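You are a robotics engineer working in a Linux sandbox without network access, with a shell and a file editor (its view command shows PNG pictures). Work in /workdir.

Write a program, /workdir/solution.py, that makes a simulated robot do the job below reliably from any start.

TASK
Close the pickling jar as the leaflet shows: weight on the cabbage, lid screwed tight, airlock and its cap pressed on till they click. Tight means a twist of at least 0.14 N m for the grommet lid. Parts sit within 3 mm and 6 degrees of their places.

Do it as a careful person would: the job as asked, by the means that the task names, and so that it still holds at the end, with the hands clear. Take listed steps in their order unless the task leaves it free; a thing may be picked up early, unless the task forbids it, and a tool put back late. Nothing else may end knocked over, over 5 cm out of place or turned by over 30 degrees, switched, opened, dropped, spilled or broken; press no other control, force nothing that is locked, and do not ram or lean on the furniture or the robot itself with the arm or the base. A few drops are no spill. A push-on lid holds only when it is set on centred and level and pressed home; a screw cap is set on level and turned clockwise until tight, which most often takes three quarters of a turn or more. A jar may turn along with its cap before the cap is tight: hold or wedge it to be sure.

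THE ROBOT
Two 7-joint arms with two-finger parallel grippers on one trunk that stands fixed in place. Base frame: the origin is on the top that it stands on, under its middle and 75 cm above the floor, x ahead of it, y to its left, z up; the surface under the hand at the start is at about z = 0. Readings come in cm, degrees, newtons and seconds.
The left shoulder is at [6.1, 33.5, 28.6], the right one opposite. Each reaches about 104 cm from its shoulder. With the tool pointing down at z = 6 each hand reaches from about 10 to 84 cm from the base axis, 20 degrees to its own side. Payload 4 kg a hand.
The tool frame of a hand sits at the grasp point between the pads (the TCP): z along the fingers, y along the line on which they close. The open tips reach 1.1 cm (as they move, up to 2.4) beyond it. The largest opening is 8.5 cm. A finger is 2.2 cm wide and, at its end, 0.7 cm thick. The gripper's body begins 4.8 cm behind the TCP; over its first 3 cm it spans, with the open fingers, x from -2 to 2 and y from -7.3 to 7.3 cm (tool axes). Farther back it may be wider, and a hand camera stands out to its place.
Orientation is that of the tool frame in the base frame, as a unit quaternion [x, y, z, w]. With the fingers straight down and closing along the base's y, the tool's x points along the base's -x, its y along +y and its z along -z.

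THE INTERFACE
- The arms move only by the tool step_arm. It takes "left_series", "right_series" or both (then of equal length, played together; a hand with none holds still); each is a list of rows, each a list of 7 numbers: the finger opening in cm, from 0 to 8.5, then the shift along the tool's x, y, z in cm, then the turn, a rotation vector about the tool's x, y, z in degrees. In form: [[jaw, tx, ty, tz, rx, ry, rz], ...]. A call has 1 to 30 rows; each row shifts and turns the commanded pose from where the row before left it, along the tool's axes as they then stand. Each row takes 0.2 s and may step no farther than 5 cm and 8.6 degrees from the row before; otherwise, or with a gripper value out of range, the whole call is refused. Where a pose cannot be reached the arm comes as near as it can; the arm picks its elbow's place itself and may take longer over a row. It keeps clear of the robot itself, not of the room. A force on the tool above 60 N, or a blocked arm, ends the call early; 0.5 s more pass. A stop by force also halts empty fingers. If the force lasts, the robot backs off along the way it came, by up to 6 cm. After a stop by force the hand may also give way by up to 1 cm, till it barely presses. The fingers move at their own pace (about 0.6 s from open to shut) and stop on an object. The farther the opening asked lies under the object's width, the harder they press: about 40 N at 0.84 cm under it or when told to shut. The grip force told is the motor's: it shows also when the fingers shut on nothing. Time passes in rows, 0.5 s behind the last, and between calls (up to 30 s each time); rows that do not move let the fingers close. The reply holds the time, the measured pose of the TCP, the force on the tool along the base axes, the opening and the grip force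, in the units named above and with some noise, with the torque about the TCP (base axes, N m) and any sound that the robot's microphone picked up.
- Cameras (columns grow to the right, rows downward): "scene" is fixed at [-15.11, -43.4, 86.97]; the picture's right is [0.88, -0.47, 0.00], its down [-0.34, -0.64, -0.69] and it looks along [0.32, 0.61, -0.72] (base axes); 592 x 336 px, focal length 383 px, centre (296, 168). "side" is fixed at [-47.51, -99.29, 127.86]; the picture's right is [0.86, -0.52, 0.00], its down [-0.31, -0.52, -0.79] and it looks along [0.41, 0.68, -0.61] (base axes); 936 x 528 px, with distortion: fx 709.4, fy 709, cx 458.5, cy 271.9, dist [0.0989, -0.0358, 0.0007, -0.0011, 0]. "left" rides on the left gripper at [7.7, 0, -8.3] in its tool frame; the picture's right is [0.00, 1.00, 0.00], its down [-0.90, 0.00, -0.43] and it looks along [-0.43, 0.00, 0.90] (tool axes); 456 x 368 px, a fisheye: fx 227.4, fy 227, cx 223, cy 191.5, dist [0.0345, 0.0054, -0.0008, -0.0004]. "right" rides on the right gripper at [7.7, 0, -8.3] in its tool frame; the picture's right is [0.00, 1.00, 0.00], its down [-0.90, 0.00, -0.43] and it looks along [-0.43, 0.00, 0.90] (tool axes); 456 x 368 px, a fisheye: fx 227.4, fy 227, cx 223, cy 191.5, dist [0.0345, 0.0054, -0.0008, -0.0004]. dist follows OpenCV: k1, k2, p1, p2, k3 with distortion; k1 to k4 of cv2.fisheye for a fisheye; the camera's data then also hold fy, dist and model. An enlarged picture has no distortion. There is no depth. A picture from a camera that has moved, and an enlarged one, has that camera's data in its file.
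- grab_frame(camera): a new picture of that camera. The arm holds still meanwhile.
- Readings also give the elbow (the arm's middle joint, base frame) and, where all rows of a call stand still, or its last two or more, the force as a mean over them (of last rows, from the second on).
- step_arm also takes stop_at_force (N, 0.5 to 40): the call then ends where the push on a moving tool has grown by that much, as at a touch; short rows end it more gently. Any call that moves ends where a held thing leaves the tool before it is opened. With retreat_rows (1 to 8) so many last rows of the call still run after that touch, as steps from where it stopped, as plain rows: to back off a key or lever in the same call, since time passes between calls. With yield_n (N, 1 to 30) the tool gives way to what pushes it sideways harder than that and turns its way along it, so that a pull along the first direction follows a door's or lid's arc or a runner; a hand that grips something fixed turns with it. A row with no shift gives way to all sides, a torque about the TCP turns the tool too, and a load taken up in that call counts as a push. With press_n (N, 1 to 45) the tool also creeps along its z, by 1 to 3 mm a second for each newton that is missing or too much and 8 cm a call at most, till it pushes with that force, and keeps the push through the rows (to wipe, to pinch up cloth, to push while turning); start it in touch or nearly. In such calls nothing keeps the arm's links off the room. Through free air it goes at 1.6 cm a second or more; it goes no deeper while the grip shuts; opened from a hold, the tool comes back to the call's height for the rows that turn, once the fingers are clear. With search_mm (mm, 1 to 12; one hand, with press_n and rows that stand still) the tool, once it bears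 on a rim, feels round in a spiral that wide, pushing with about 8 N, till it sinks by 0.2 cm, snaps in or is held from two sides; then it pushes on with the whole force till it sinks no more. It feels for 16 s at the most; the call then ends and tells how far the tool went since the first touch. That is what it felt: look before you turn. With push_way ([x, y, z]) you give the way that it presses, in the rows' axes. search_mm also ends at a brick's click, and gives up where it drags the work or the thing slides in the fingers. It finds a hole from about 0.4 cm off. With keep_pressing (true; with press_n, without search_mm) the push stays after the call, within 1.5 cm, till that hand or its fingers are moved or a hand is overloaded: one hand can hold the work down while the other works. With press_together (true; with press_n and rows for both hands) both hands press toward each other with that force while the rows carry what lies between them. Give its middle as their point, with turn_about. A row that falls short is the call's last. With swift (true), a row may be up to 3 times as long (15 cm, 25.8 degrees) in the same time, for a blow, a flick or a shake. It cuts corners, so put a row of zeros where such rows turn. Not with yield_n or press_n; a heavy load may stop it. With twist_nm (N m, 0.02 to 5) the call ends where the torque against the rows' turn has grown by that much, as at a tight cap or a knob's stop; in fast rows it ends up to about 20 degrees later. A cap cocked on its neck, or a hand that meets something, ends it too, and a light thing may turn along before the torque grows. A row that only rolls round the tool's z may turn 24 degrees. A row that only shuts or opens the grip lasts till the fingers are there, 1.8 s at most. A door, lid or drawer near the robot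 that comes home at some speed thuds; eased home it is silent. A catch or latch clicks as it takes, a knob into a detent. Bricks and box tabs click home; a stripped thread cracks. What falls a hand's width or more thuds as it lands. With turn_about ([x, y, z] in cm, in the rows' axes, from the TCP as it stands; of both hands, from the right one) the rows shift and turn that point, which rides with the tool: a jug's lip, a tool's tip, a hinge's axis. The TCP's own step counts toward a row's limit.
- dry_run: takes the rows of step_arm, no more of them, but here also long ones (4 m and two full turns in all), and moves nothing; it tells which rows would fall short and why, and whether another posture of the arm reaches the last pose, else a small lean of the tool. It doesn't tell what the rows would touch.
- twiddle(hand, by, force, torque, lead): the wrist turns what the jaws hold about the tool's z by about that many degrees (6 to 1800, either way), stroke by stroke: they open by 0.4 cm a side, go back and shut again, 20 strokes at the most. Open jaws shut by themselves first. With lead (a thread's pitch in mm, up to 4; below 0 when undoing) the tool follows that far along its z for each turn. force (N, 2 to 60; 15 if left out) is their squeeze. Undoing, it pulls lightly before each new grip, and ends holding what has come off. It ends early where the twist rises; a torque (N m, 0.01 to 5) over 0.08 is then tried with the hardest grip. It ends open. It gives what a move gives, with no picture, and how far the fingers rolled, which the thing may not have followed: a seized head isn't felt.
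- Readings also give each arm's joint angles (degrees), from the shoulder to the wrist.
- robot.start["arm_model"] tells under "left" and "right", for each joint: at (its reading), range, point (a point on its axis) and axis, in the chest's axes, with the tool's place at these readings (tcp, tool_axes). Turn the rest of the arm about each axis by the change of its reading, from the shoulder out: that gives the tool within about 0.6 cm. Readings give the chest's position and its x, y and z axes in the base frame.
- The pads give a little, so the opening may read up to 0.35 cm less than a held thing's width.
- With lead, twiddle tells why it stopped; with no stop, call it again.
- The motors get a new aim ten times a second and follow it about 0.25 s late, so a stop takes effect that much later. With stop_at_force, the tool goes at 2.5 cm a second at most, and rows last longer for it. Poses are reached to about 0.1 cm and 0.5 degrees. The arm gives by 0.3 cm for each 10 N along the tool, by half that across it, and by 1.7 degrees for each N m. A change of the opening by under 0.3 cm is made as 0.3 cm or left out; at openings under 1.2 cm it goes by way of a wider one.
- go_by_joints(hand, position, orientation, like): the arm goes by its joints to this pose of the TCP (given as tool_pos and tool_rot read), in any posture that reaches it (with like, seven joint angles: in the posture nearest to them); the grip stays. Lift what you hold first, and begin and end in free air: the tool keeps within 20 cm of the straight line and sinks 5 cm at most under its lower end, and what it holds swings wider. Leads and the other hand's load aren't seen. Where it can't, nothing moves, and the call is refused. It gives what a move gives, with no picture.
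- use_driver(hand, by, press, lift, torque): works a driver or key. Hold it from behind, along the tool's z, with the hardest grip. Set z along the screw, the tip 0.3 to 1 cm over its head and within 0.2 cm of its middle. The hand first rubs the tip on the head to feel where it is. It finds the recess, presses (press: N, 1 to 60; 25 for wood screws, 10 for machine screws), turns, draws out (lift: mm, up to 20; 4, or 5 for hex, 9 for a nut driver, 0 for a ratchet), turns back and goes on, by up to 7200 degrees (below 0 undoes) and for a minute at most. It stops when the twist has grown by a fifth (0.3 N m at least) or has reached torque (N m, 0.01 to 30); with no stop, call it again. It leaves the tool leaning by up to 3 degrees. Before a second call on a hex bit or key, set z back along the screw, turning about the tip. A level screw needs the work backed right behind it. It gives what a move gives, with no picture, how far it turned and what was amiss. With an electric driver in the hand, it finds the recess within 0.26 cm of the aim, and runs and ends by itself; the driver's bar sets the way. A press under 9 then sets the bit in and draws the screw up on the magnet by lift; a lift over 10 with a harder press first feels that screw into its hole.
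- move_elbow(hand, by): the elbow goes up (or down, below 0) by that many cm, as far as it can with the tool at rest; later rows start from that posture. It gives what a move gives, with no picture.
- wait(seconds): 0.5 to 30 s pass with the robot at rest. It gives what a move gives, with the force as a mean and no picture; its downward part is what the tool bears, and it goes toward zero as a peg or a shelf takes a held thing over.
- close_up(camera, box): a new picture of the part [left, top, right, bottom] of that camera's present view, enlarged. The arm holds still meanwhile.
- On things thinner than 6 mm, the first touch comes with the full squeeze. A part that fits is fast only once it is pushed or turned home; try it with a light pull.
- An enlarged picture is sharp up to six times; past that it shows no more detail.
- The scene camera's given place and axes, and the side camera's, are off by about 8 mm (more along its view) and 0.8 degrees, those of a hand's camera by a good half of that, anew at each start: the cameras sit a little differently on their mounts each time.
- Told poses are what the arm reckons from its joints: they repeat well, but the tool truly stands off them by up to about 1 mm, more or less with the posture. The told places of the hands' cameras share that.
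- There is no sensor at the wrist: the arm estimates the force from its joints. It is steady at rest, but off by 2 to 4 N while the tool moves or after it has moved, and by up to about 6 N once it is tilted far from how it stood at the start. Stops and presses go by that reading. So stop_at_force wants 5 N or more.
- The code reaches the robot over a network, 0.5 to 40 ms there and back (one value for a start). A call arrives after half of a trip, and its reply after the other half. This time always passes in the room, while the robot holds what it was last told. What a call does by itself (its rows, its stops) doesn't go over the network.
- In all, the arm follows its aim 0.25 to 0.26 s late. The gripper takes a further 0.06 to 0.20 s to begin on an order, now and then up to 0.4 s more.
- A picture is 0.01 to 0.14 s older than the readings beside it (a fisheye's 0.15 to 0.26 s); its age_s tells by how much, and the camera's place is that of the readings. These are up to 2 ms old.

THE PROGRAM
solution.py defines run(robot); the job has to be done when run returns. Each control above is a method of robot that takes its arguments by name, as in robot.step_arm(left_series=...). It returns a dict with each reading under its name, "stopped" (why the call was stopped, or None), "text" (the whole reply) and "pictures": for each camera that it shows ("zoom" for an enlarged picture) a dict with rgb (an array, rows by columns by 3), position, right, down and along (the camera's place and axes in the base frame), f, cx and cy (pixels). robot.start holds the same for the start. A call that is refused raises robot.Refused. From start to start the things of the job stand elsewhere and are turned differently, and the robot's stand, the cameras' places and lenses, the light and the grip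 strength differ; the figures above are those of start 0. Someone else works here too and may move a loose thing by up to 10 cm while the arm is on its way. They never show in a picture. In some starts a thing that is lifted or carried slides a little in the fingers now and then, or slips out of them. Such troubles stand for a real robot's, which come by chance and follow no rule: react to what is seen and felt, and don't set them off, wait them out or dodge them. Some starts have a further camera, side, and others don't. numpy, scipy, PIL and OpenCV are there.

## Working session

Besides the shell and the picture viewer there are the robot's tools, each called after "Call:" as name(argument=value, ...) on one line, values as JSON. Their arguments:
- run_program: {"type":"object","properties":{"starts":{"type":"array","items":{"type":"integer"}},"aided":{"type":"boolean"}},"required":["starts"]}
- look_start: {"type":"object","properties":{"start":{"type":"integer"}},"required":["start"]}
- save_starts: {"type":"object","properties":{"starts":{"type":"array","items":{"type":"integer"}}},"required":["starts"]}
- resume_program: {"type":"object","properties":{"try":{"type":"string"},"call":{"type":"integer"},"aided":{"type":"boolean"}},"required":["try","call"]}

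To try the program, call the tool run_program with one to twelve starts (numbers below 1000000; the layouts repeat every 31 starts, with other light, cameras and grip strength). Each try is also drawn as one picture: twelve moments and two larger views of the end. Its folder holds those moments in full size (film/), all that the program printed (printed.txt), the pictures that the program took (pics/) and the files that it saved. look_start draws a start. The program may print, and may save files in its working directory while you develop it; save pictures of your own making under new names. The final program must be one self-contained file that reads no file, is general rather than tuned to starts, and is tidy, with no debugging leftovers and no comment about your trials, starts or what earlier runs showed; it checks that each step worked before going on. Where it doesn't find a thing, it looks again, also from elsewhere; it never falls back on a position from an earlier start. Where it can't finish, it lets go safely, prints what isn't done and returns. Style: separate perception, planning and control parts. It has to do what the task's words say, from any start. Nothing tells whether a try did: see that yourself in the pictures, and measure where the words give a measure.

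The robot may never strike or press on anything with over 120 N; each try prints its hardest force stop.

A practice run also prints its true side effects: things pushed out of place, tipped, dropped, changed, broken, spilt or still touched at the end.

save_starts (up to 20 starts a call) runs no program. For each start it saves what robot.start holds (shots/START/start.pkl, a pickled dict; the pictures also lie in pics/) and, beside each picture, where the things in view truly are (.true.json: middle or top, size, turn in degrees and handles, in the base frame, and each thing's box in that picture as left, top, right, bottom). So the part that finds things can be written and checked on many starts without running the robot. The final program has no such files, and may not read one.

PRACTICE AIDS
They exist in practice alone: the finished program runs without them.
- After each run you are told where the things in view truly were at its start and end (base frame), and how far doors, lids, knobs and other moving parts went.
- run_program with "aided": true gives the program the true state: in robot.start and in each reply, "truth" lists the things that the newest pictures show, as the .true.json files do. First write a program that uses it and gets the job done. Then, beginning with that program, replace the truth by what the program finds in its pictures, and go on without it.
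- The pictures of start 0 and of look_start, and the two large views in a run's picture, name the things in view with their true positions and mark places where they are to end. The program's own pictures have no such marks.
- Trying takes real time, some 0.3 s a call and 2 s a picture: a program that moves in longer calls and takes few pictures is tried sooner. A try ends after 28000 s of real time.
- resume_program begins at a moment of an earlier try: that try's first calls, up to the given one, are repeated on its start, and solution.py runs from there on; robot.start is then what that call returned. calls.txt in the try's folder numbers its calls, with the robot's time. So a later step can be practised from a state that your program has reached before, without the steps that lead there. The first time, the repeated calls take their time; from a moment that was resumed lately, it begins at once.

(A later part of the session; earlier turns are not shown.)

```bash
cd /workdir && cat src/c_see.py
```

```text
# ======================================================================================
# Perception
# ======================================================================================

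CONTRAST = 0.1      # the step in tint that counts as a clear edge


class View:
    """One picture, with the camera that took it."""

    def __init__(self, picture, mount):
        axes = np.array([picture["right"], picture["down"], picture["along"]], float).T
        self.told = Pose(np.array(picture["position"], float), Rotation.from_matrix(axes).as_matrix())
        self.mount = mount
        self.focal = np.array([picture["f"], picture.get("fy", picture["f"])])
        self.centre = np.array([picture["cx"], picture["cy"]]) - 0.5
        self.lens = [*picture["dist"][::-1], 1.0] if picture.get("model") == "fisheye" else None
        self.rgb = np.asarray(picture["rgb"], np.float32)
        self.size = np.array(self.rgb.shape[1::-1])
        self.maps = {}

    @property
    def camera(self):
        return self.mount.correct(self.told)

    def project(self, points):
        local = self.camera.inner(points)
        if self.lens is None:
            return local[..., :2] / np.maximum(local[..., 2:], 1e-3) * self.focal + self.centre
        off_axis = np.arctan2(norm(local[..., :2]), local[..., 2])
        bent = off_axis * np.polyval(self.lens, off_axis ** 2)
        return unit(local[..., :2]) * bent[..., None] * self.focal + self.centre

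    def shows(self, points):
        pixels = self.project(points)
        inside = np.all((pixels > 3) & (pixels < self.size - 4), axis=-1)
        return inside if self.lens is None else inside & (norm(pixels - self.centre) < 235)

    def pixels_per_cm(self, point):
        depth = norm(point - self.camera.origin) if self.lens else self.camera.inner(point)[2]
        return self.focal[0] / max(depth, 1.0)

    def tint(self, name, blur):
        """A map that is high where the picture has a tint."""
        blur = round(max(blur, 0.8), 1)
        if (name, blur) not in self.maps:
            red, green, blue = cv2.split(cv2.GaussianBlur(self.rgb, (0, 0), blur) + 6)
            top = np.maximum(red, np.maximum(green, blue))
            warm, sunny, light = (red - green) / top, (green - blue) / top, np.log(top / 260)
            self.maps[name, blur] = {
                "pale": lambda: 0.3 * light - np.hypot(warm, sunny),
                "teal": lambda: -0.6 * warm,
                "yellow": lambda: 0.7 * sunny - 0.2 * np.abs(warm),
                "red": lambda: 0.6 * warm - 1.3 * np.abs(sunny),
                "purple": lambda: 0.4 * warm - sunny,
                "orange": lambda: 0.4 * (warm + sunny),
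                "tan": lambda: -np.clip(warm, 0, 0.45) - np.clip(0.1 - sunny, 0, 0.1),
                "shade": lambda: 0.5 * np.log(green / 260)}[name]()
        return self.maps[name, blur]

    def read(self, name, blur, pixels):
        flat = pixels.reshape(len(pixels), -1, 2).astype(np.float32)
        values = cv2.remap(self.tint(name, blur), flat, None, cv2.INTER_LINEAR, borderMode=cv2.BORDER_REPLICATE)
        return values.reshape(pixels.shape[:-1])


class Mount:
    """How a hand's camera truly sits, against the place that is told for it."""

    def __init__(self):
        self.error = np.zeros(6)
        self.known = False

    def correct(self, told, error=None):
        error = self.error if error is None else error
        return Pose(told.outer(error[:3]), told.axes @ turn(error[3:]))

    def calibrate(self, sightings, height, slack):
        """From (told camera pose, one point in the camera's frame) pairs and that point's height.

        Returns by how much each sighting is missed.
        """
        def misses(guess):
            miss = np.array([self.correct(told, guess[:6]).inner(guess[6:]) - seen for told, seen in sightings])
            rays = unit(np.array([seen for _, seen in sightings]))
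            return miss - 0.6 * rays * np.sum(miss * rays, axis=1, keepdims=True)

        def residuals(guess):
            return np.concatenate([misses(guess).ravel() / 0.05, guess[:6] / 0.4, [(guess[8] - height) / slack]])

        told, seen = sightings[0]
        guess = least_squares(residuals, [*self.error, *self.correct(told).outer(seen)], loss="soft_l1").x
        self.error = guess[:6]
        return norm(misses(guess))


def entry_depth(place, cylinders, eye, rays, shrink=0.0):
    """How far unit rays from the eye run before they enter one of a part's cylinders."""
    frame = Pose(place.foot, basis(place.axis))
    start, way = frame.inner(eye), rays @ frame.axes + 1e-9
    flat, mixed = norm(way[:, :2]) ** 2, way[:, :2] @ start[:2]
    depth = np.full(len(rays), np.inf)
    for radius, bottom, top, *_ in cylinders:
        root = mixed ** 2 - flat * (start[:2] @ start[:2] - (radius - shrink) ** 2)
        half = np.sqrt(np.maximum(root, 0))
        ends = (np.array([[bottom + shrink], [top - shrink]]) - start[2]) / way[:, 2]
        enter = np.maximum((-mixed - half) / flat, ends.min(axis=0))
        leave = np.minimum((-mixed + half) / flat, ends.max(axis=0))
        depth = np.minimum(depth, np.where((root > 0) & (enter < leave), enter, np.inf))
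    return depth


@dataclass(frozen=True, eq=False)
class Edges:
    """Points on the edges of a part as a camera sees them. Normals point out of the tint."""
    points: np.ndarray
    normals: np.ndarray
    tints: np.ndarray


def visible_edges(part, place, eye, covered):
    """The outlines of a part's tints, and its inner edges (tint "shade")."""
    points, normals, tints = [], [], []
    for radius, bottom, top, tint in part.looks:
        count = int(16 + 16 * radius)
        rims = np.vstack([place.circle(radius, bottom, count), place.circle(radius, top, count)])
        tangents = np.cross(place.axis, rims - place.foot)
        spots, ways = [rims], [tangents]
        distance, level = place.polar(eye)
        if distance > radius:
            toward = (eye - place.at(level)) / distance
            heights = np.arange(bottom + 0.15, top, 0.25)[:, None]
            for side in (-1, 1):
                spoke = toward * radius / distance + side * np.cross(place.axis, toward) * np.sqrt(1 - (radius / distance) ** 2)
                spots.append(place.at(heights) + radius * spoke)
                ways.append(np.tile(place.axis, (len(heights), 1)))
        spots, ways = np.vstack(spots), unit(np.vstack(ways))
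        rays = unit(spots - eye)
        across = np.cross(rays, ways)
        shown = (norm(across) > 0.3) & (entry_depth(place, part.looks, eye, rays, 0.01) > norm(spots - eye) - 0.1)
        across = unit(across)
        alike = [look for look in part.looks if look[3] == tint]
        plus, minus = (np.isfinite(entry_depth(place, alike, eye, unit(spots + sign * 0.12 * across - eye)))
                       for sign in (1, -1))
        inner = plus & minus & (place.polar(spots)[1] > bottom + 0.01) & (part is not JAR)
        shown &= (plus != minus) | inner
        points.append(spots[shown])
        normals.append(np.where(plus[:, None], -across, across)[shown])
        tints.append(np.where(inner, "shade", tint)[shown])
    points, normals, tints = np.vstack(points), np.vstack(normals), np.concatenate(tints)
    free = ~covered(points)
    return Edges(points[free], normals[free], tints[free])


@dataclass(frozen=True, eq=False)
class Guess:
    """A place to begin a fit from, and how far the part may be off it along the given axes."""
    place: Place
    axes: np.ndarray
    shift: tuple
    swing: tuple


@dataclass(frozen=True, eq=False)
class Fit:
    place: Place
    quality: float      # the share of the outline that the picture bears out
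    score: float        # the same, with inner edges and the sharpness of the match counted in
    view: View

    def shows(self, part):
        """Whether the match is good enough to take it for that part; glass has weak edges."""
        return self.quality > (0.4 if part is JAR else 0.7)


class Fitter:
    """Fits the outline of a part to one picture."""

    def __init__(self, view, part, covered):
        self.view, self.part = view, part
        self.covered = lambda points: covered(points) | ~view.shows(points)
        self.eye = view.camera.origin

    def steps(self, edges, offsets, span, shifts=np.zeros((1, 2))):
        """Drop in tint across each edge point, at offsets along its normal or for shifts in pixels."""
        view, spots = self.view, edges.points[:, None] + offsets[:, None] * edges.normals[:, None]
        blur = 0.4 * span * view.pixels_per_cm(edges.points.mean(axis=0))
        inner, outer = (view.project(spots + sign * span * edges.normals[:, None]) + shifts for sign in (-1, 1))
        drops = np.zeros(inner.shape[:2])
        for tint in set(edges.tints):
            rows = edges.tints == tint
            drops[rows] = view.read(tint, blur, inner[rows]) - view.read(tint, blur, outer[rows])
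        return np.where(edges.tints[:, None] == "shade", np.abs(drops), drops) / CONTRAST

    def slide(self, guess, reach):
        """The guess moved along its first two axes to where its outline fits best, with a score."""
        edges = visible_edges(self.part, guess.place, self.eye, self.covered)
        rows = edges.tints != "shade"
        if rows.sum() < 12:
            return -1.0, guess
        edges = Edges(edges.points[rows], edges.normals[rows], edges.tints[rows])
        ticks = np.arange(-reach, reach + 0.01, 0.25)
        moves = np.array(list(itertools.product(ticks, ticks))) @ guess.axes[:, :2].T
        middle = self.part.middle(guess.place)
        shifts = self.view.project(middle + moves) - self.view.project(middle)
        scores = np.tanh(self.steps(edges, np.zeros(1), 0.25, shifts) / 1.5).mean(axis=0)
        best = np.argmax(scores - 0.03 * norm(moves) / max(reach, 1))
        return scores[best], replace(guess, place=Place(guess.place.foot + moves[best], guess.place.axis))

    def refine(self, guess):
        """Draw the outline onto the nearest edges, held back by what the guess allows."""
        part, place = self.part, guess.place
        grain = max(0.06, 1.6 / self.view.pixels_per_cm(part.middle(place)))
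        stiffness = np.zeros((6, 6))
        stiffness[:3, :3] = guess.axes.T / np.array(guess.shift)[:, None]
        stiffness[3:, 3:] = guess.axes.T / np.radians(guess.swing)[:, None]
        for window in (0.6, 0.5, 0.35, 0.25, 0.2, 0.15, 0.15):
            edges = visible_edges(part, place, self.eye, self.covered)
            outline = edges.tints != "shade"
            if outline.sum() < 12:
                return Fit(place, 0.0, 0.0, self.view)
            offsets = np.linspace(-window, window, 25)
            drops = self.steps(edges, offsets, max(grain, window / 4))
            summits = drops >= cv2.dilate(drops, np.ones((1, 5), np.uint8))
            liked = summits * np.tanh(np.maximum(drops, 0)) * np.exp(-0.5 * (offsets / (0.7 * window)) ** 2)
            peak = np.abs(offsets - offsets[liked.argmax(axis=1)][:, None]) <= 1.5 * grain
            height = np.where(peak, drops, 0).max(axis=1)
            crest = np.maximum(np.where(peak, drops, 0) - 0.6 * height[:, None], 0) + 1e-9
            found = crest @ offsets / crest.sum(axis=1)
            strength = np.clip(height, 0, 1)
            middle = part.middle(place)
            slopes = np.hstack([edges.normals, np.cross(edges.points - middle, edges.normals)])
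            strayed = np.concatenate([middle - part.middle(guess.place), np.cross(guess.place.axis, place.axis)])
            change = np.zeros(6)
            for spread in (window, window / 2, window / 4):
                weights = strength * np.where(outline, 1, 0.3) / (1 + ((found - slopes @ change) / spread) ** 2)
                weights = np.sqrt(weights / len(weights)) / 0.012
                change = np.linalg.lstsq(np.vstack([slopes * weights[:, None], stiffness]),
                                         np.concatenate([found * weights, -stiffness @ strayed]), rcond=None)[0]
            axis = turn(np.degrees(change[3:])) @ place.axis
            place = Place(middle + change[:3] - axis * part.height / 2, axis)
        miss = np.abs(found - slopes @ change)
        clear = np.clip(2 * height, 0, 1)
        sharp = clear * np.exp(-0.5 * (miss / 0.05) ** 2)
        return Fit(place, (clear * (miss < 0.11))[outline].mean(),
                   np.average(sharp, weights=np.where(outline, 1, 0.5)), self.view)

    def best(self, guesses, reach):
        slid = sorted((self.slide(guess, reach) for guess in guesses), key=lambda entry: -entry[0])
        return max((self.refine(guess) for _, guess in slid[:4]), key=lambda fit: fit.score)


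def resting_guesses(bench, part, spot, slack):
    """The ways in which a part can rest with its middle over a spot; slack is the doubt in height."""
    def guess(axis, height, swing, doubt=slack):
        middle = np.array([*spot[:2], height])
        return Guess(Place(middle - axis * part.height / 2, axis), np.eye(3), (3, 3, doubt), swing)

    local = bench.board.inner(spot)[:2]
    outside = np.abs(local) - BOARD_HALF
    floors = [floor for floor, possible in ((BOARD_TOP, outside.max() < 1.5), (0.0, outside.max() > -0.5)) if possible]
    guesses = [guess(UP, floor + part.height / 2, (0.5, 0.5, 1)) for floor in floors]
    if part in (CUP, BELL):
        guesses += [guess(heading(azimuth), floor + part.radius, (3, 3, 30))
                    for floor in floors for azimuth in range(0, 360, 15)]
    side = np.argmax(outside)
    if part is not JAR and -1 < outside[side] < part.extent:
        outward = bench.board.axes[:, side] * np.sign(local[side])
        if part in (CUP, BELL):
            guesses += [guess(unit(turn(azimuth * UP) @ outward - 0.25 * UP) * sign, 0.6 + part.radius, (8, 8, 30), 0.5)
                        for sign in (1, -1) for azimuth in range(-60, 61, 20)]
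        else:
            tilt = np.arcsin(BOARD_TOP / (part.radius + 0.6))
            axis = np.cos(tilt) * UP + np.sin(tilt) * outward
            guesses.append(guess(axis, part.radius * np.sin(tilt) + axis[2] * part.height / 2, (4, 4, 1), 0.3))
    return guesses


def bench_map(view, tint, height, step):
    """A tint as seen from above on a level plane, with the grid points and which of them are in view."""
    xs, ys = np.arange(0, 62, step), np.arange(-90, 70, step)
    grid = np.stack(np.broadcast_arrays(xs[:, None], ys, height), axis=-1)
    pixels = view.project(grid)
    return view.read(tint, 0.8, pixels), grid, view.shows(grid) & (pixels[..., 1] < 225)


def find_board(view):
    """The best match of the board's rectangle in a picture from above: score and pose."""
    step = 0.25
    tan, grid, shown = bench_map(view, "tan", BOARD_TOP, step)
    slopes = [np.clip(cv2.Sobel(cv2.GaussianBlur(tan, (0, 0), 1.2), -1, *order) / 0.25, -1, 1) * shown
              for order in ((0, 1), (1, 0))]
    share = np.linspace(-0.95, 0.95, 30)
    rim = [(np.roll([sign, along], side) * BOARD_HALF, side, sign)
           for side in (0, 1) for sign in (-1, 1) for along in share]
    margin = 120
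    padded = np.pad(slopes, ((0, 0), (margin, margin), (margin, margin)))
    best = (-1.0, None)
    for yaw in np.arange(-12, 12.1, 0.5):
        axes, total = turn(yaw * UP), np.zeros(tan.shape, np.float32)
        for point, side, sign in rim:
            row, column = margin + np.round(axes[:2, :2] @ point / step).astype(int)
            total -= sign * padded[side, row:row + tan.shape[0], column:column + tan.shape[1]]
        cell = np.unravel_index(total.argmax(), total.shape)
        if total[cell] / len(rim) > best[0]:
            best = (total[cell] / len(rim), Pose(grid[cell] * [1, 1, 0], axes))
    return best


def find_blobs(view, bench, part, count):
    """Spots on the bench where a patch of a part's tint and size stands out."""
    radius, bottom, top, tint = part.looks[0]
    step = 0.4
    height = BOARD_TOP + (top - 2 if part is JAR else min(radius, top / 2 + 0.3))
    values, grid, shown = bench_map(view, tint, height, step)

    def disc(size):
        return cv2.getStructuringElement(cv2.MORPH_ELLIPSE, (2 * int(size / step) + 1,) * 2)

    values = cv2.morphologyEx(cv2.GaussianBlur(values, (0, 0), 0.7), cv2.MORPH_CLOSE, disc(0.4 * radius))
    patches = cv2.morphologyEx(values, cv2.MORPH_OPEN, disc(0.62 * radius))
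    patches = cv2.GaussianBlur(patches - cv2.morphologyEx(patches, cv2.MORPH_OPEN, disc(radius + 1.6)), (0, 0), 0.5 * radius / step)
    points = grid.reshape(-1, 3)
    patches[~shown | (bench.fixture_distance(points * [1, 1, 0] + 2 * UP) < 0).reshape(shown.shape)] = 0
    peaks = np.flatnonzero((patches == cv2.dilate(patches, disc(2.5))) & (patches > 0.03))
    return points[peaks[np.argsort(-patches.ravel()[peaks])][:count]]



class Eye:
    """The camera on one hand: measures parts on the bench, on the jar and in the fingers."""

    def __init__(self, robot, hand, bench):
        self.robot, self.hand, self.bench = robot, hand, bench
        self.mount = Mount()
        self.whole = View(robot.start["pictures"][hand.side], self.mount)

    def overview(self):
        return View(self.robot.grab_frame(camera=self.hand.side)["pictures"][self.hand.side], self.mount)

    def close_up(self, centre, radius):
        """An enlarged picture of what lies within a radius of a point; None if that is out of view."""
        whole, pose = self.whole, self.hand.pose
        whole.told = Pose(pose.outer(CAMERA.origin), pose.axes @ CAMERA.axes)
        if not whole.shows(centre):
            return None
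        pixels = whole.project(Place(centre, unit(centre - whole.camera.origin)).circle(1.1 * radius, 0, 12))
        middle, half = (pixels.max(axis=0) + pixels.min(axis=0)) / 2, max(np.ptp(pixels, axis=0).max() / 2, 32)
        box = np.clip([middle - half, middle + half], 0, whole.size).astype(int)
        return View(self.robot.close_up(camera=self.hand.side, box=box.ravel().tolist())["pictures"]["zoom"], self.mount)

    def fitter(self, view, part):
        """A fitter that leaves out what the fingers and the other parts hide."""
        hand, eye = self.hand, view.camera.origin
        pose, load = hand.pose, hand.load
        others = [(other, place) for other, place in self.bench.places.items()
                  if other is not part and other is not (load and load.part)]

        def covered(points):
            hidden = is_hidden(pose.inner(eye), pose.inner(points), hand.width, None if load and load.part is part else load)
            for other, place in others:
                if other is not JAR or part.seat > 0 and norm((points.mean(axis=0) - place.foot)[:2]) > JAR.radius:
                    hidden |= entry_depth(place, other.looks, eye, unit(points - eye), -0.1) < norm(points - eye) - 0.4
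            return hidden

        return Fitter(view, part, covered)

    def measure(self, part, guesses, reach):
        view = self.close_up(part.middle(guesses[0].place), part.extent + reach + 0.5)
        return self.fitter(view, part).best(guesses, reach) if view else Fit(guesses[0].place, 0.0, 0.0, None)

    def resting(self, part, spot, reach=2.5):
        """A part that rests on the bench within reach of a spot."""
        return self.measure(part, resting_guesses(self.bench, part, spot, 0.04 if self.mount.known else 0.5), reach)

    def near(self, part, place, slack, swing=0.7, reach=1.5):
        """A part that stands near a place; slack and swing are the doubts in its height and its tilt."""
        return self.measure(part, [Guess(place, np.eye(3), (3, 3, slack), (swing, swing, 1))], reach)

    def search(self, view, part):
        """The best fit of a part among the likely spots of an overview, or None."""
        fits = []
        for spot in find_blobs(view, self.bench, part, 5):
            if all(other is part or other.distance(place, spot[None]) > 0 for other, place in self.bench.places.items()):
                fits.append(self.resting(part, spot))
                if fits[-1].quality > (0.6 if part is JAR else 0.9):
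                    break
        best = max(fits, key=lambda fit: fit.quality, default=None)
        return best if best and best.shows(part) else None

    def held(self):
        """The part in the fingers, which may have slid or swung between the pads."""
        pose, load = self.hand.pose, self.hand.load
        place, axes = load.place.carried_by(pose), pose.axes[:, [0, 2, 1]]
        view = self.close_up(load.part.middle(place), load.part.extent + 1.5)
        fitter = self.fitter(view, load.part)
        fit = fitter.refine(Guess(place, axes, (0.25, 0.25, 0.04), (1, 1, 3)))
        if fit.quality < 0.85:
            pivot, guesses = pose.outer((0, 0, tip_reach(load.width) - 0.8)), []
            for swing in (0, 7, -7, 15, -15, 25, -25, 40, -40):
                rotation = turn(swing * pose.axes[:, 1])
                swung = Place(pivot + rotation @ (place.foot - pivot), rotation @ place.axis)
                guesses.append(Guess(swung, axes, (1, 1, 0.04), (2, 2, 10)))
            fit = max(fit, fitter.best(guesses, 1.5), key=lambda entry: entry.score)
        return fit
```

```bash
cd /workdir && cat src/d_plan.py src/e_ctl.py
```

```text
# ======================================================================================
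# Planning
# ======================================================================================

TRAVEL_HEIGHT = 33.0    # hand and load stay above this between two places of work


class Arm:
    """Kinematics of one arm: a shoulder and a wrist of three joints each, and an elbow."""
    REACH = (25.0, 72.0)

    def __init__(self, start, side):
        model = start["arm_model"][side]
        chest = Pose(np.array(start["chest position"]), np.array(start["chest axes"]).T)
        self.side = side
        self.known = self.joints = np.array(model["at"])
        self.limits = np.array(model["range"]) + [4, -4]
        self.points = chest.outer(model["point"])
        self.joint_axes = unit(np.array(model["axis"]) @ chest.axes.T)
        self.tool = Pose(chest.outer(model["tcp"]), chest.axes @ np.array(model["tool_axes"]).T)
        self.upright, points, axes = self.forward(np.zeros(7))
        self.signs = np.sign(axes[:, 1] + axes[:, 2])
        self.shoulder = np.array([*points[0, :2], points[1, 2]])
        self.links = np.diff([*points[[1, 3, 5], 2], self.upright.origin[2]])

    def forward(self, joints):
        """The tool's pose, and a point on and the direction of each joint's axis."""
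        frame, points, axes = Pose(np.zeros(3), np.eye(3)), [], []
        for point, axis, change in zip(self.points, self.joint_axes, joints - self.known):
            points.append(frame.outer(point))
            axes.append(frame.axes @ axis)
            frame = frame.turned(turn(axes[-1] * change), points[-1])
        return Pose(frame.outer(self.tool.origin), frame.axes @ self.tool.axes), np.array(points), np.array(axes)

    def stretch(self, pose):
        return pose.origin - self.links[2] * pose.axes[:, 2] - self.shoulder

    def postures(self, pose, swivel):
        """Joint angles within the limits that reach a pose, with the elbow swung out by swivel."""
        upper, lower, _ = self.links
        stretch = self.stretch(pose)
        span, way = norm(stretch), unit(stretch)
        along = (upper ** 2 - lower ** 2 + span ** 2) / (2 * span)
        elbow = along * way + np.sqrt(upper ** 2 - along ** 2) * turn(swivel * way) @ unit(UP - way * way[2])
        found = []
        for flip in (1, -1):
            first, second = self._bearing(elbow, flip)
            frame = turn(first * UP) @ turn(second * LEFT)
            third, fourth = self._bearing((stretch - elbow) @ frame, 1)
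            rest = (frame @ turn(third * UP) @ turn(fourth * LEFT)).T @ pose.axes @ self.upright.axes.T
            for twist in (1, -1):
                fifth, sixth = self._bearing(rest[:, 2], twist)
                seventh = np.degrees(np.arctan2(twist * rest[2, 1], -twist * rest[2, 0]))
                found.append(self.signs * [first, second, third, fourth, fifth, sixth, seventh])
        return [joints for joints in found if self.slack(joints) > 0]

    @staticmethod
    def _bearing(way, sign):
        return np.degrees([np.arctan2(sign * way[1], sign * way[0]), sign * np.arctan2(norm(way[:2]), way[2])])

    def slack(self, joints):
        return min((joints - self.limits[:, 0]).min(), (self.limits[:, 1] - joints).min())

    def follow(self, poses):
        """The easiest unbroken series of postures along poses, with its cost, or None."""
        spans = [norm(self.stretch(pose)) for pose in poses]
        spare = min(min(spans) - self.REACH[0], self.REACH[1] - max(spans))
        if spare < 0:
            return None
        for swivel in (0, 20, -20, 40, -40):
            choices, paths = [self.postures(pose, swivel) for pose in poses], []
            for first in choices[0] if all(choices) else []:
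                path = [first]
                for choice in choices[1:]:
                    path.append(min(choice, key=lambda joints: np.abs(joints - path[-1]).sum()))
                path = np.array(path)
                if np.abs(np.diff(path[:, 4:], axis=0)).max(initial=0) < 40:
                    cost = (abs(swivel) / 25 + max(0, 3 - spare) / 2 + np.abs(path[:, [2, 4]]).max() / 100
                            + max(0, 20 - self.slack(path)) / 15 + max(0, 25 - np.abs(path[:, 5]).min()) / 10
                            + np.abs(first - self.joints).max() / 400)
                    paths.append((cost, path))
            if paths:
                return min(paths, key=lambda entry: entry[0])
        return None

    def balls(self, joints):
        """The forearm and the wrist as balls in the base frame."""
        points = self.forward(joints)[1]
        return np.column_stack([np.linspace(points[3], points[5], 8), np.full(8, 6.5)])


class Bench:
    """What is known of the surroundings: the board, the parts, and the zones to keep out of."""

    def __init__(self):
        self.board = None
        self.places = {}

    def floor(self, point):
        """Height of the surface under a point."""
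        on_board = self.board is None or np.all(np.abs(self.board.inner(point)[:2]) < BOARD_HALF)
        return BOARD_TOP if on_board else 0.0

    def floor_distance(self, points):
        board = box_distance(self.board.inner(points).T, (*-BOARD_HALF, -5), (*BOARD_HALF, BOARD_TOP))
        return np.minimum(points[:, 2], board)

    def fixture_distance(self, points):
        """Distance to the robot's stand, to the leaflet behind the board and to the rest of the table."""
        across, along, height = self.board.inner(points).T
        leaflet = np.maximum(0.94 * (BOARD_HALF[0] + 1 - across) + 0.34 * height, height - 28)
        beyond = np.maximum(BOARD_HALF[1] + 21 - np.abs(along), height - 31)
        mirrored = np.column_stack([points[:, 0], np.abs(points[:, 1]), points[:, 2]])
        return np.min([leaflet, beyond,
                       box_distance((norm(points[:, :2]), height), (-5, -5), (5, 8.7)),
                       box_distance(points.T, (-11.5, -2.7, 8.5), (7.8, 2.7, 10.4)),
                       line_distance(points, (0, 0, 10), (-24, 0, 90)) - 2.5,
                       line_distance(mirrored, (6, 33, 0), (6, 33, 30)) - 5.5,
                       SOCKET.distance(Place(self.board.outer(SOCKET_AT), UP), points)], axis=0)

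    def clearance(self, balls, touching=(), floor=True):
        """The gap left between balls and everything but the parts that they are meant to touch."""
        points = balls[:, :3]
        gaps = self.fixture_distance(points)
        if floor:
            gaps = np.minimum(gaps, self.floor_distance(points))
        for part, place in self.places.items():
            near = norm(points - part.middle(place)) < part.extent + balls[:, 3] + 3
            if part not in touching and near.any():
                gaps[near] = np.minimum(gaps[near], part.distance(place, points[near]))
        return (gaps - balls[:, 3]).min()


def placed_balls(poses, balls):
    return np.vstack([np.column_stack([pose.outer(balls[:, :3]), balls[:, 3]]) for pose in poses])


def body_balls(width, load):
    hand = hand_balls(round(width, 1))
    return hand if load is None else np.vstack([hand, load.balls()])


def lowest_point(pose, width, load):
    balls = placed_balls([pose], body_balls(width, load))
    return (balls[:, 2] - balls[:, 3]).min()


@dataclass(frozen=True, eq=False)
class Route:
    """A way down from the travelling height: poses, and the posture in which to begin it."""
    arm: Arm
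    poses: list
    joints: np.ndarray
    cost: float


@dataclass(frozen=True)
class Grasp:
    """How a part is taken: where along it, and at what tilt of the fingers against its axis."""
    part: Part
    hold: Hold
    tilt: float
    skew: float = 0.0   # a lying part may be met at a slant; it swings into line as the fingers close

    @property
    def opening(self):
        return self.hold.width + (1.5 if self.part is BELL else 2.0) + abs(self.skew) / 16

    def pose(self, place, azimuth):
        axes = tool_axes(azimuth, self.tilt, place.axis)
        tilt = np.radians(abs(self.tilt))
        centre = place.at(self.hold.lowest + self.hold.reach * np.cos(tilt) + 1.1 * np.sin(tilt))
        pose = Pose(centre + (self.hold.reach - tip_reach(self.hold.width)) * axes[:, 2], axes)
        return pose.turned(turn(self.skew * UP), centre)

    def load(self):
        place = Place(np.zeros(3), UP)
        return Load(self.part, place.seen_from(replace(self, skew=0).pose(place, 0)), self.hold.width)


def cheapest(options, check, count=1):
    """The best results of check over (cost, option) pairs, which are tried in order of their cost."""
    found = []
    for cost, option in sorted(options, key=lambda entry: entry[0]):
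        if len(found) >= count + 9 or (len(found) >= count and cost + 0.7 > found[count - 1][0]):
            break
        route = check(option)
        if route is not None:
            found.append((cost + route.cost, option, route))
            found.sort(key=lambda entry: entry[0])
    return [(option, replace(route, cost=cost)) for cost, option, route in found[:count]]


class Planner:
    """Finds grasps, viewpoints and routes that the arm can reach and that touch nothing."""

    def __init__(self, bench):
        self.bench = bench

    def route(self, arm, poses, width, load=None, touching=(), wanted=1.0):
        """Check a series of poses, led in from the travelling height. None if it cannot be done."""
        hand = hand_balls(round(width, 1))
        if self.bench.clearance(placed_balls(poses[-1:], hand), touching) < 0:
            return None
        lowest = lowest_point(poses[0], width, load)
        poses = [poses[0].shifted(max(0, TRAVEL_HEIGHT - lowest) * UP), *poses]
        dense = poses[:1] + [step for a, b in zip(poses, poses[1:]) for step in a.steps_to(b, 2.5, 15.0)]
        followed = arm.follow(dense)
        if followed is None:
            return None
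        cost, path = followed
        balls = np.vstack([placed_balls(dense, hand), *(arm.balls(joints) for joints in path[::-3])])
        if self.bench.clearance(balls, touching) < 0:
            return None
        if load and self.bench.clearance(placed_balls(dense, load.balls()), (load.part, *touching), False) < -0.25:
            return None
        gap = self.bench.clearance(balls[balls[:, 3] > 0.3], touching)
        return Route(arm, poses, path[0], cost + 2 * max(0, wanted - gap) / wanted)

    def deliveries(self, arm, load, count=1):
        """Routes that bring a held part straight down onto its seat, or as near as it may be let go."""
        part = load.part
        seat = self.bench.places[JAR].raised(part.seat)
        hand = hand_balls(round(load.width + 1, 1))

        def check(azimuth):
            for drop in np.arange(0, part.drop + 0.01, 0.3):
                pose = load.pose_for(seat.raised(drop), azimuth)
                if self.bench.clearance(placed_balls([pose], hand), (part,)) > 0:
                    route = self.route(arm, [pose], load.width, None, (part,), wanted=1.5)
                    return route and replace(route, cost=route.cost + drop / 3)
            return None

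        return [route for _, route in cheapest([(0, 140 * i) for i in range(18)], check, count)]

    def set_downs(self, arm, load, count=1):
        """Routes that put a held part down on a free spot of the board."""
        part, bench = load.part, self.bench
        rests = [(0, UP, 0.0)] if part is not CUP else []
        if part in (CUP, BELL):
            rests += [(1, axis, part.radius) for axis in (AHEAD, LEFT, -AHEAD, -LEFT)]
        options = []
        for across, along in itertools.product((-7, -2, 3, 8), range(-20, 21, 5)):
            spot = bench.board.outer((across, along, BOARD_TOP))
            room = bench.clearance(np.array([[*spot[:2], 3.0, part.extent]]), (part,), False)
            cramp = max(0, 9 - room) / 2 + max(0, 30 - norm((spot - arm.shoulder)[:2])) / 8
            for (cost, axis, height), azimuth in itertools.product(rests if room > 2 else [], range(0, 360, 30)):
                place = Place(spot + height * UP - (axis * part.height / 2 if height else 0), axis)
                pose = load.pose_for(place, azimuth)
                options.append((cost + cramp + (angle(pose.axes[:, 2], -UP) / 40) ** 2, pose))
        found = cheapest(options, lambda pose: self.route(arm, [pose], load.width + 2, load, (part,)), count)
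        return [route for _, route in found]

    def pickups(self, arms, part, onward, count=3):
        """Ways to take a part from which onward(arm, load) finds a route: (grasp, route) pairs."""
        place, known = self.bench.places[part], {}

        def check(option):
            arm, grasp, pose, way = option
            load = grasp.load()
            route = self.route(arm, [pose.shifted(6 * way), pose], grasp.opening, load, (part,))
            if route is None or not self.fits_round(grasp, place, route.poses[-2], pose):
                return None
            key = (arm, grasp.hold, grasp.tilt)
            if key not in known:
                known[key] = onward(arm, load)
            return replace(route, cost=route.cost + known[key][0].cost) if known[key] else None

        options = []
        tilts = (0, 5, 10, 15, 20, 27, 35, 45, 55, 65, 78, 90, 100, 110, 120)
        skews = (0, 20, -20, 35, -35) if part in (CUP, BELL) and place.tilt > 60 else (0,)
        for hold, tilt, skew in itertools.product(part.holds, {*tilts, *(-tilt for tilt in tilts)}, skews):
            grasp = Grasp(part, hold, tilt, skew)
            for azimuth in range(0, 360, 15):
                axes = tool_axes(azimuth, tilt, place.axis)
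                lean, roll = angle(axes[:, 2], -UP), abs(angle(axes[:, 1], UP) - 90)
                if lean > 60 or roll > 35:
                    continue
                pose = grasp.pose(place, azimuth)
                cost = hold.cost + roll / 12 + (lean / 35) ** 2 + abs(tilt) / 25 + (tilt > 40) + abs(skew) / 8
                for arm, extra in arms:
                    options.append((cost + extra, (arm, grasp, pose, UP)))
                    if lean > 8:
                        options.append((cost + extra + 0.3, (arm, grasp, pose, -pose.axes[:, 2])))
        return [(option[1], route) for option, route in cheapest(options, check, count)]

    def fits_round(self, grasp, place, start, pose):
        """Whether the open fingers get round the part, and close, without meeting it or the floor."""
        coming = placed_balls(start.steps_to(pose, 1.0, 15.0), hand_balls(round(grasp.opening, 1)))
        closed = placed_balls([pose], hand_balls(grasp.hold.width))
        return ((grasp.part.distance(place, coming[:, :3]) - coming[:, 3]).min() > 0
                and (self.bench.floor_distance(closed[:, :3]) - closed[:, 3]).min() > 0)

    def viewpoint(self, arm, part, choices, width, load=None, distance=22.0, then=(), touching=()):
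        """A route to a pose from which the hand's camera sees a part clearly, and on through further poses.

        choices lists (cost, tool axes).
        """
        place = self.bench.places[part]
        skin, middle = part.skin(place), place.at(part.height * 0.6)
        others = [(other, there) for other, there in self.bench.places.items()
                  if other is not (load and load.part) and norm((there.foot - place.foot)[:2]) > 2]

        def check(pose):
            rays = unit(CAMERA.inner(pose.inner(skin)))
            if np.any(np.abs(rays[:, :2]) > (0.8, 0.7)) or is_hidden(CAMERA.origin, pose.inner(skin), width, load).mean() > 0.03:
                return None
            route = self.route(arm, [pose, *then], width, load, touching, wanted=0.5 if then else 3.0)
            if route is None or self.bench.clearance(placed_balls([pose], hand_balls(round(width, 1)))) < 1:
                return None
            eye = pose.outer(CAMERA.origin)
            rays = (eye + (skin - eye) * np.linspace(0.2, 0.95, 24)[:, None, None]).reshape(-1, 3)
            gaps = np.min([self.bench.fixture_distance(rays), *(other.distance(there, rays) for other, there in others)], axis=0)
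            return replace(route, cost=route.cost + 10 * (gaps < 0).reshape(24, -1).any(axis=0).mean())

        options, best_slant = [], 36 if part is JAR else 18
        for (cost, axes), upward, sideways, extra in itertools.product(choices, (0, 9, 18, 27), (0, -20, 20, -36, 36), (0, 6, 12, 20)):
            way = axes @ CAMERA.axes @ turn(upward * AHEAD) @ turn(sideways * LEFT) @ UP
            slant = angle(way, -UP)
            if slant < 62:
                pose = Pose(middle - (distance + extra) * way - axes @ CAMERA.origin, axes)
                options.append((cost + extra / 6 + abs(sideways) / 30 + ((slant - best_slant) / 18) ** 2, pose))
        found = cheapest(options, check)
        return found[0][1] if found else None

    def from_above(self, arms, part, hold, sweeps=(0,), count=3):
        """Ways to meet a part on the jar from above and turn clockwise by a sweep: (grasp, sweep, route)."""
        place = self.bench.places[part]

        def check(option):
            arm, grasp, azimuth, sweep = option
            poses = [grasp.pose(place, azimuth - turned) for turned in range(0, sweep + 1, 15)]
            return self.route(arm, poses, grasp.opening, None, (part,), wanted=3.0)

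        options = [(extra + abs(tilt) / 4 + (max(sweeps) - sweep) / 40, (arm, Grasp(part, hold, tilt), azimuth, sweep))
                   for arm, extra in arms for tilt in (0, 5, -5, 10, -10, 20, -20, 30, -30)
                   for sweep in sweeps for azimuth in range(0, 360, 30)]
        return [(option[1], option[3], route) for option, route in cheapest(options, check, count)]

    def swing_is_clear(self, arm, goal, width, load):
        """Whether hand and load stay clear while the joints go evenly to a posture."""
        poses = [arm.forward(joints)[0] for joints in np.linspace(arm.joints, goal, 25)]
        return self.bench.clearance(placed_balls(poses, body_balls(width, load)), (load.part,) if load else ()) > 0.5


# ======================================================================================
# Control
# ======================================================================================

class Trouble(Exception):
    """A step did not go as it should."""


class Hand:
    """Moves one arm and its gripper, and reads what they feel."""

    def __init__(self, robot, side, planner):
        self.robot, self.side, self.planner = robot, side, planner
        self.arm = Arm(robot.start, side)
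        self.eye = Eye(robot, self, planner.bench)
        self.reply = robot.start
        self.jaw = OPEN
        self.load = None
        self.parked = False
        self.pushing = False
        self.clicked = False
        self.way_out = None

    def reading(self, name):
        return np.array(self.reply[f"{self.side}_{name}"], float)

    @property
    def pose(self):
        return Pose(self.reading("tool_pos"), Rotation.from_quat(self.reading("tool_rot")).as_matrix())

    @property
    def width(self):
        return float(self.reading("gripper_width"))

    @property
    def load_place(self):
        return self.load.place.carried_by(self.pose)

    def call(self, control, **arguments):
        """Use one of the robot's controls, and note what was heard and whether the load is still there."""
        self.reply = control(**arguments)
        self.arm.joints = self.reading("joint angles")
        sounds = " ".join(line for line in self.reply["text"].splitlines() if line.startswith("heard"))
        self.clicked |= "snap" in sounds or "click" in sounds
        if self.load and self.width < self.load.width - 0.45:
            part, self.load = self.load.part, None
            raise Trouble(f"the {part.name} is no longer in the fingers")
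        return not self.reply["stopped"]

    def rest(self):
        self.call(self.robot.wait, seconds=0.5)

    def run_rows(self, rows, **options):
        """Play rows; True if they ran to their end."""
        return all(self.call(self.robot.step_arm, **{f"{self.side}_series": rows[first:first + 30]}, **options)
                   for first in range(0, len(rows), 30))

    def rows(self, goals, length=4.0, degrees=8.0):
        rows, pose = [], self.pose
        for goal in goals:
            for step in pose.steps_to(goal, length, degrees):
                shift, roll = pose.inner(step.origin), turn_vector(pose.axes.T @ step.axes)
                rows.append([self.jaw, *map(float, shift), *map(float, roll)])
                pose = step
        return rows

    def still(self, count):
        return [[self.jaw, 0, 0, 0, 0, 0, 0]] * count

    def can_follow(self, goals):
        answer = self.robot.dry_run(**{f"{self.side}_series": self.rows(goals, 100.0, 30.0)})
        return not answer.get(f"{self.side} hand would fall short")

    def move(self, *goals, length=3.0):
        """Go through poses in free air."""
        if not self.run_rows(self.rows(goals, length)) or norm(self.pose.origin - goals[-1].origin) > 0.6:
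            self.rest()
            raise Trouble(f"the {self.side} hand did not get where it was sent")

    def feel(self, goal, length, force=6.0):
        """Go slowly toward a pose; True if something was met on the way."""
        for _ in range(4):
            before = self.pose.origin
            if self.run_rows(self.rows([goal], length), stop_at_force=force):
                return norm(self.pose.origin - goal.origin) > 0.5
            if norm(self.pose.origin - before) < 0.15:
                break
        return True

    def set_jaw(self, width):
        if abs(width - self.jaw) > 0.01:
            self.jaw = float(width)
            self.run_rows(self.still(2))

    def grip(self, load):
        """Close on a part; the opening tells whether it is there."""
        self.set_jaw(max(load.width - 1.0, 0))
        if abs(self.width - load.width) > 0.4:
            self.release(2.0)
            raise Trouble(f"the fingers did not close on the {load.part.name}")
        self.load = load

    def press(self, force, rows, **options):
        """Push straight down with a force while the rows play."""
        self.pushing = True
        return self.run_rows(rows, press_n=force, push_way=(-UP @ self.pose.axes).tolist(), **options)

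    def ease(self):
        """Take the push off, so that the hand does not sink when it lets go."""
        if self.pushing:
            self.press(3, self.still(12))
            self.pushing = False

    def release(self, clearance):
        self.ease()
        width, self.load = self.width, None
        self.set_jaw(min(width + clearance, OPEN))

    def twist(self, pivot, degrees, force, **options):
        """Turn clockwise about the upright through a point while pressing down; True if it ran to its end."""
        turns = np.linspace(0, -degrees, 1 + int(np.ceil(degrees / 5)))[1:]
        rows = self.rows([self.pose.turned(turn(step * UP), pivot) for step in turns])
        return self.press(force, rows + self.still(2 if degrees < 10 else 0), **options)

    def rise(self, height=TRAVEL_HEIGHT):
        """Back out the way the hand came in, then go straight up."""
        self.ease()
        way_out, self.way_out = self.way_out, None
        if way_out:
            self.run_rows(self.rows([way_out], 1.5))
        missing = height - lowest_point(self.pose, self.width, self.load)
        if missing > 0.7:
            self.run_rows(self.rows([self.pose.shifted(missing * UP)]))

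    def swing(self, pose, joints):
        """Go by the joints to a pose in free air; False if the robot will not."""
        self.parked = False
        try:
            return self.call(self.robot.go_by_joints, hand=self.side, position=pose.origin.tolist(),
                             orientation=Rotation.from_matrix(pose.axes).as_quat().tolist(), like=joints.tolist())
        except self.robot.Refused:
            return False

    def go_high(self, position):
        pose = Pose(np.array(position, float), tool_axes(0, 0))
        return self.swing(pose, self.arm.follow([pose])[1][0])

    def go_home(self):
        return self.go_high((34, 0.7 * self.arm.shoulder[1], 52))

    def park(self):
        """Stand by, high up and to the arm's own side."""
        if not self.parked:
            spot = (22, 2 * self.arm.shoulder[1], 50)
            self.rise(TRAVEL_HEIGHT + 6)
            self.parked = self.go_high(spot) or (self.go_home() and self.go_high(spot))

    def enter(self, route):
        """Travel to the top of a route; False if the arm cannot get there or cannot follow it."""
        self.rise()
        clear = self.planner.swing_is_clear(self.arm, route.joints, self.width, self.load)
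        if not (clear and self.swing(route.poses[0], route.joints)):
            high = route.poses[0].shifted(8 * UP)
            if not (self.go_home() and (self.swing(high, route.joints) or self.swing(route.poses[0], route.joints))):
                return False
        return self.can_follow(route.poses)
```

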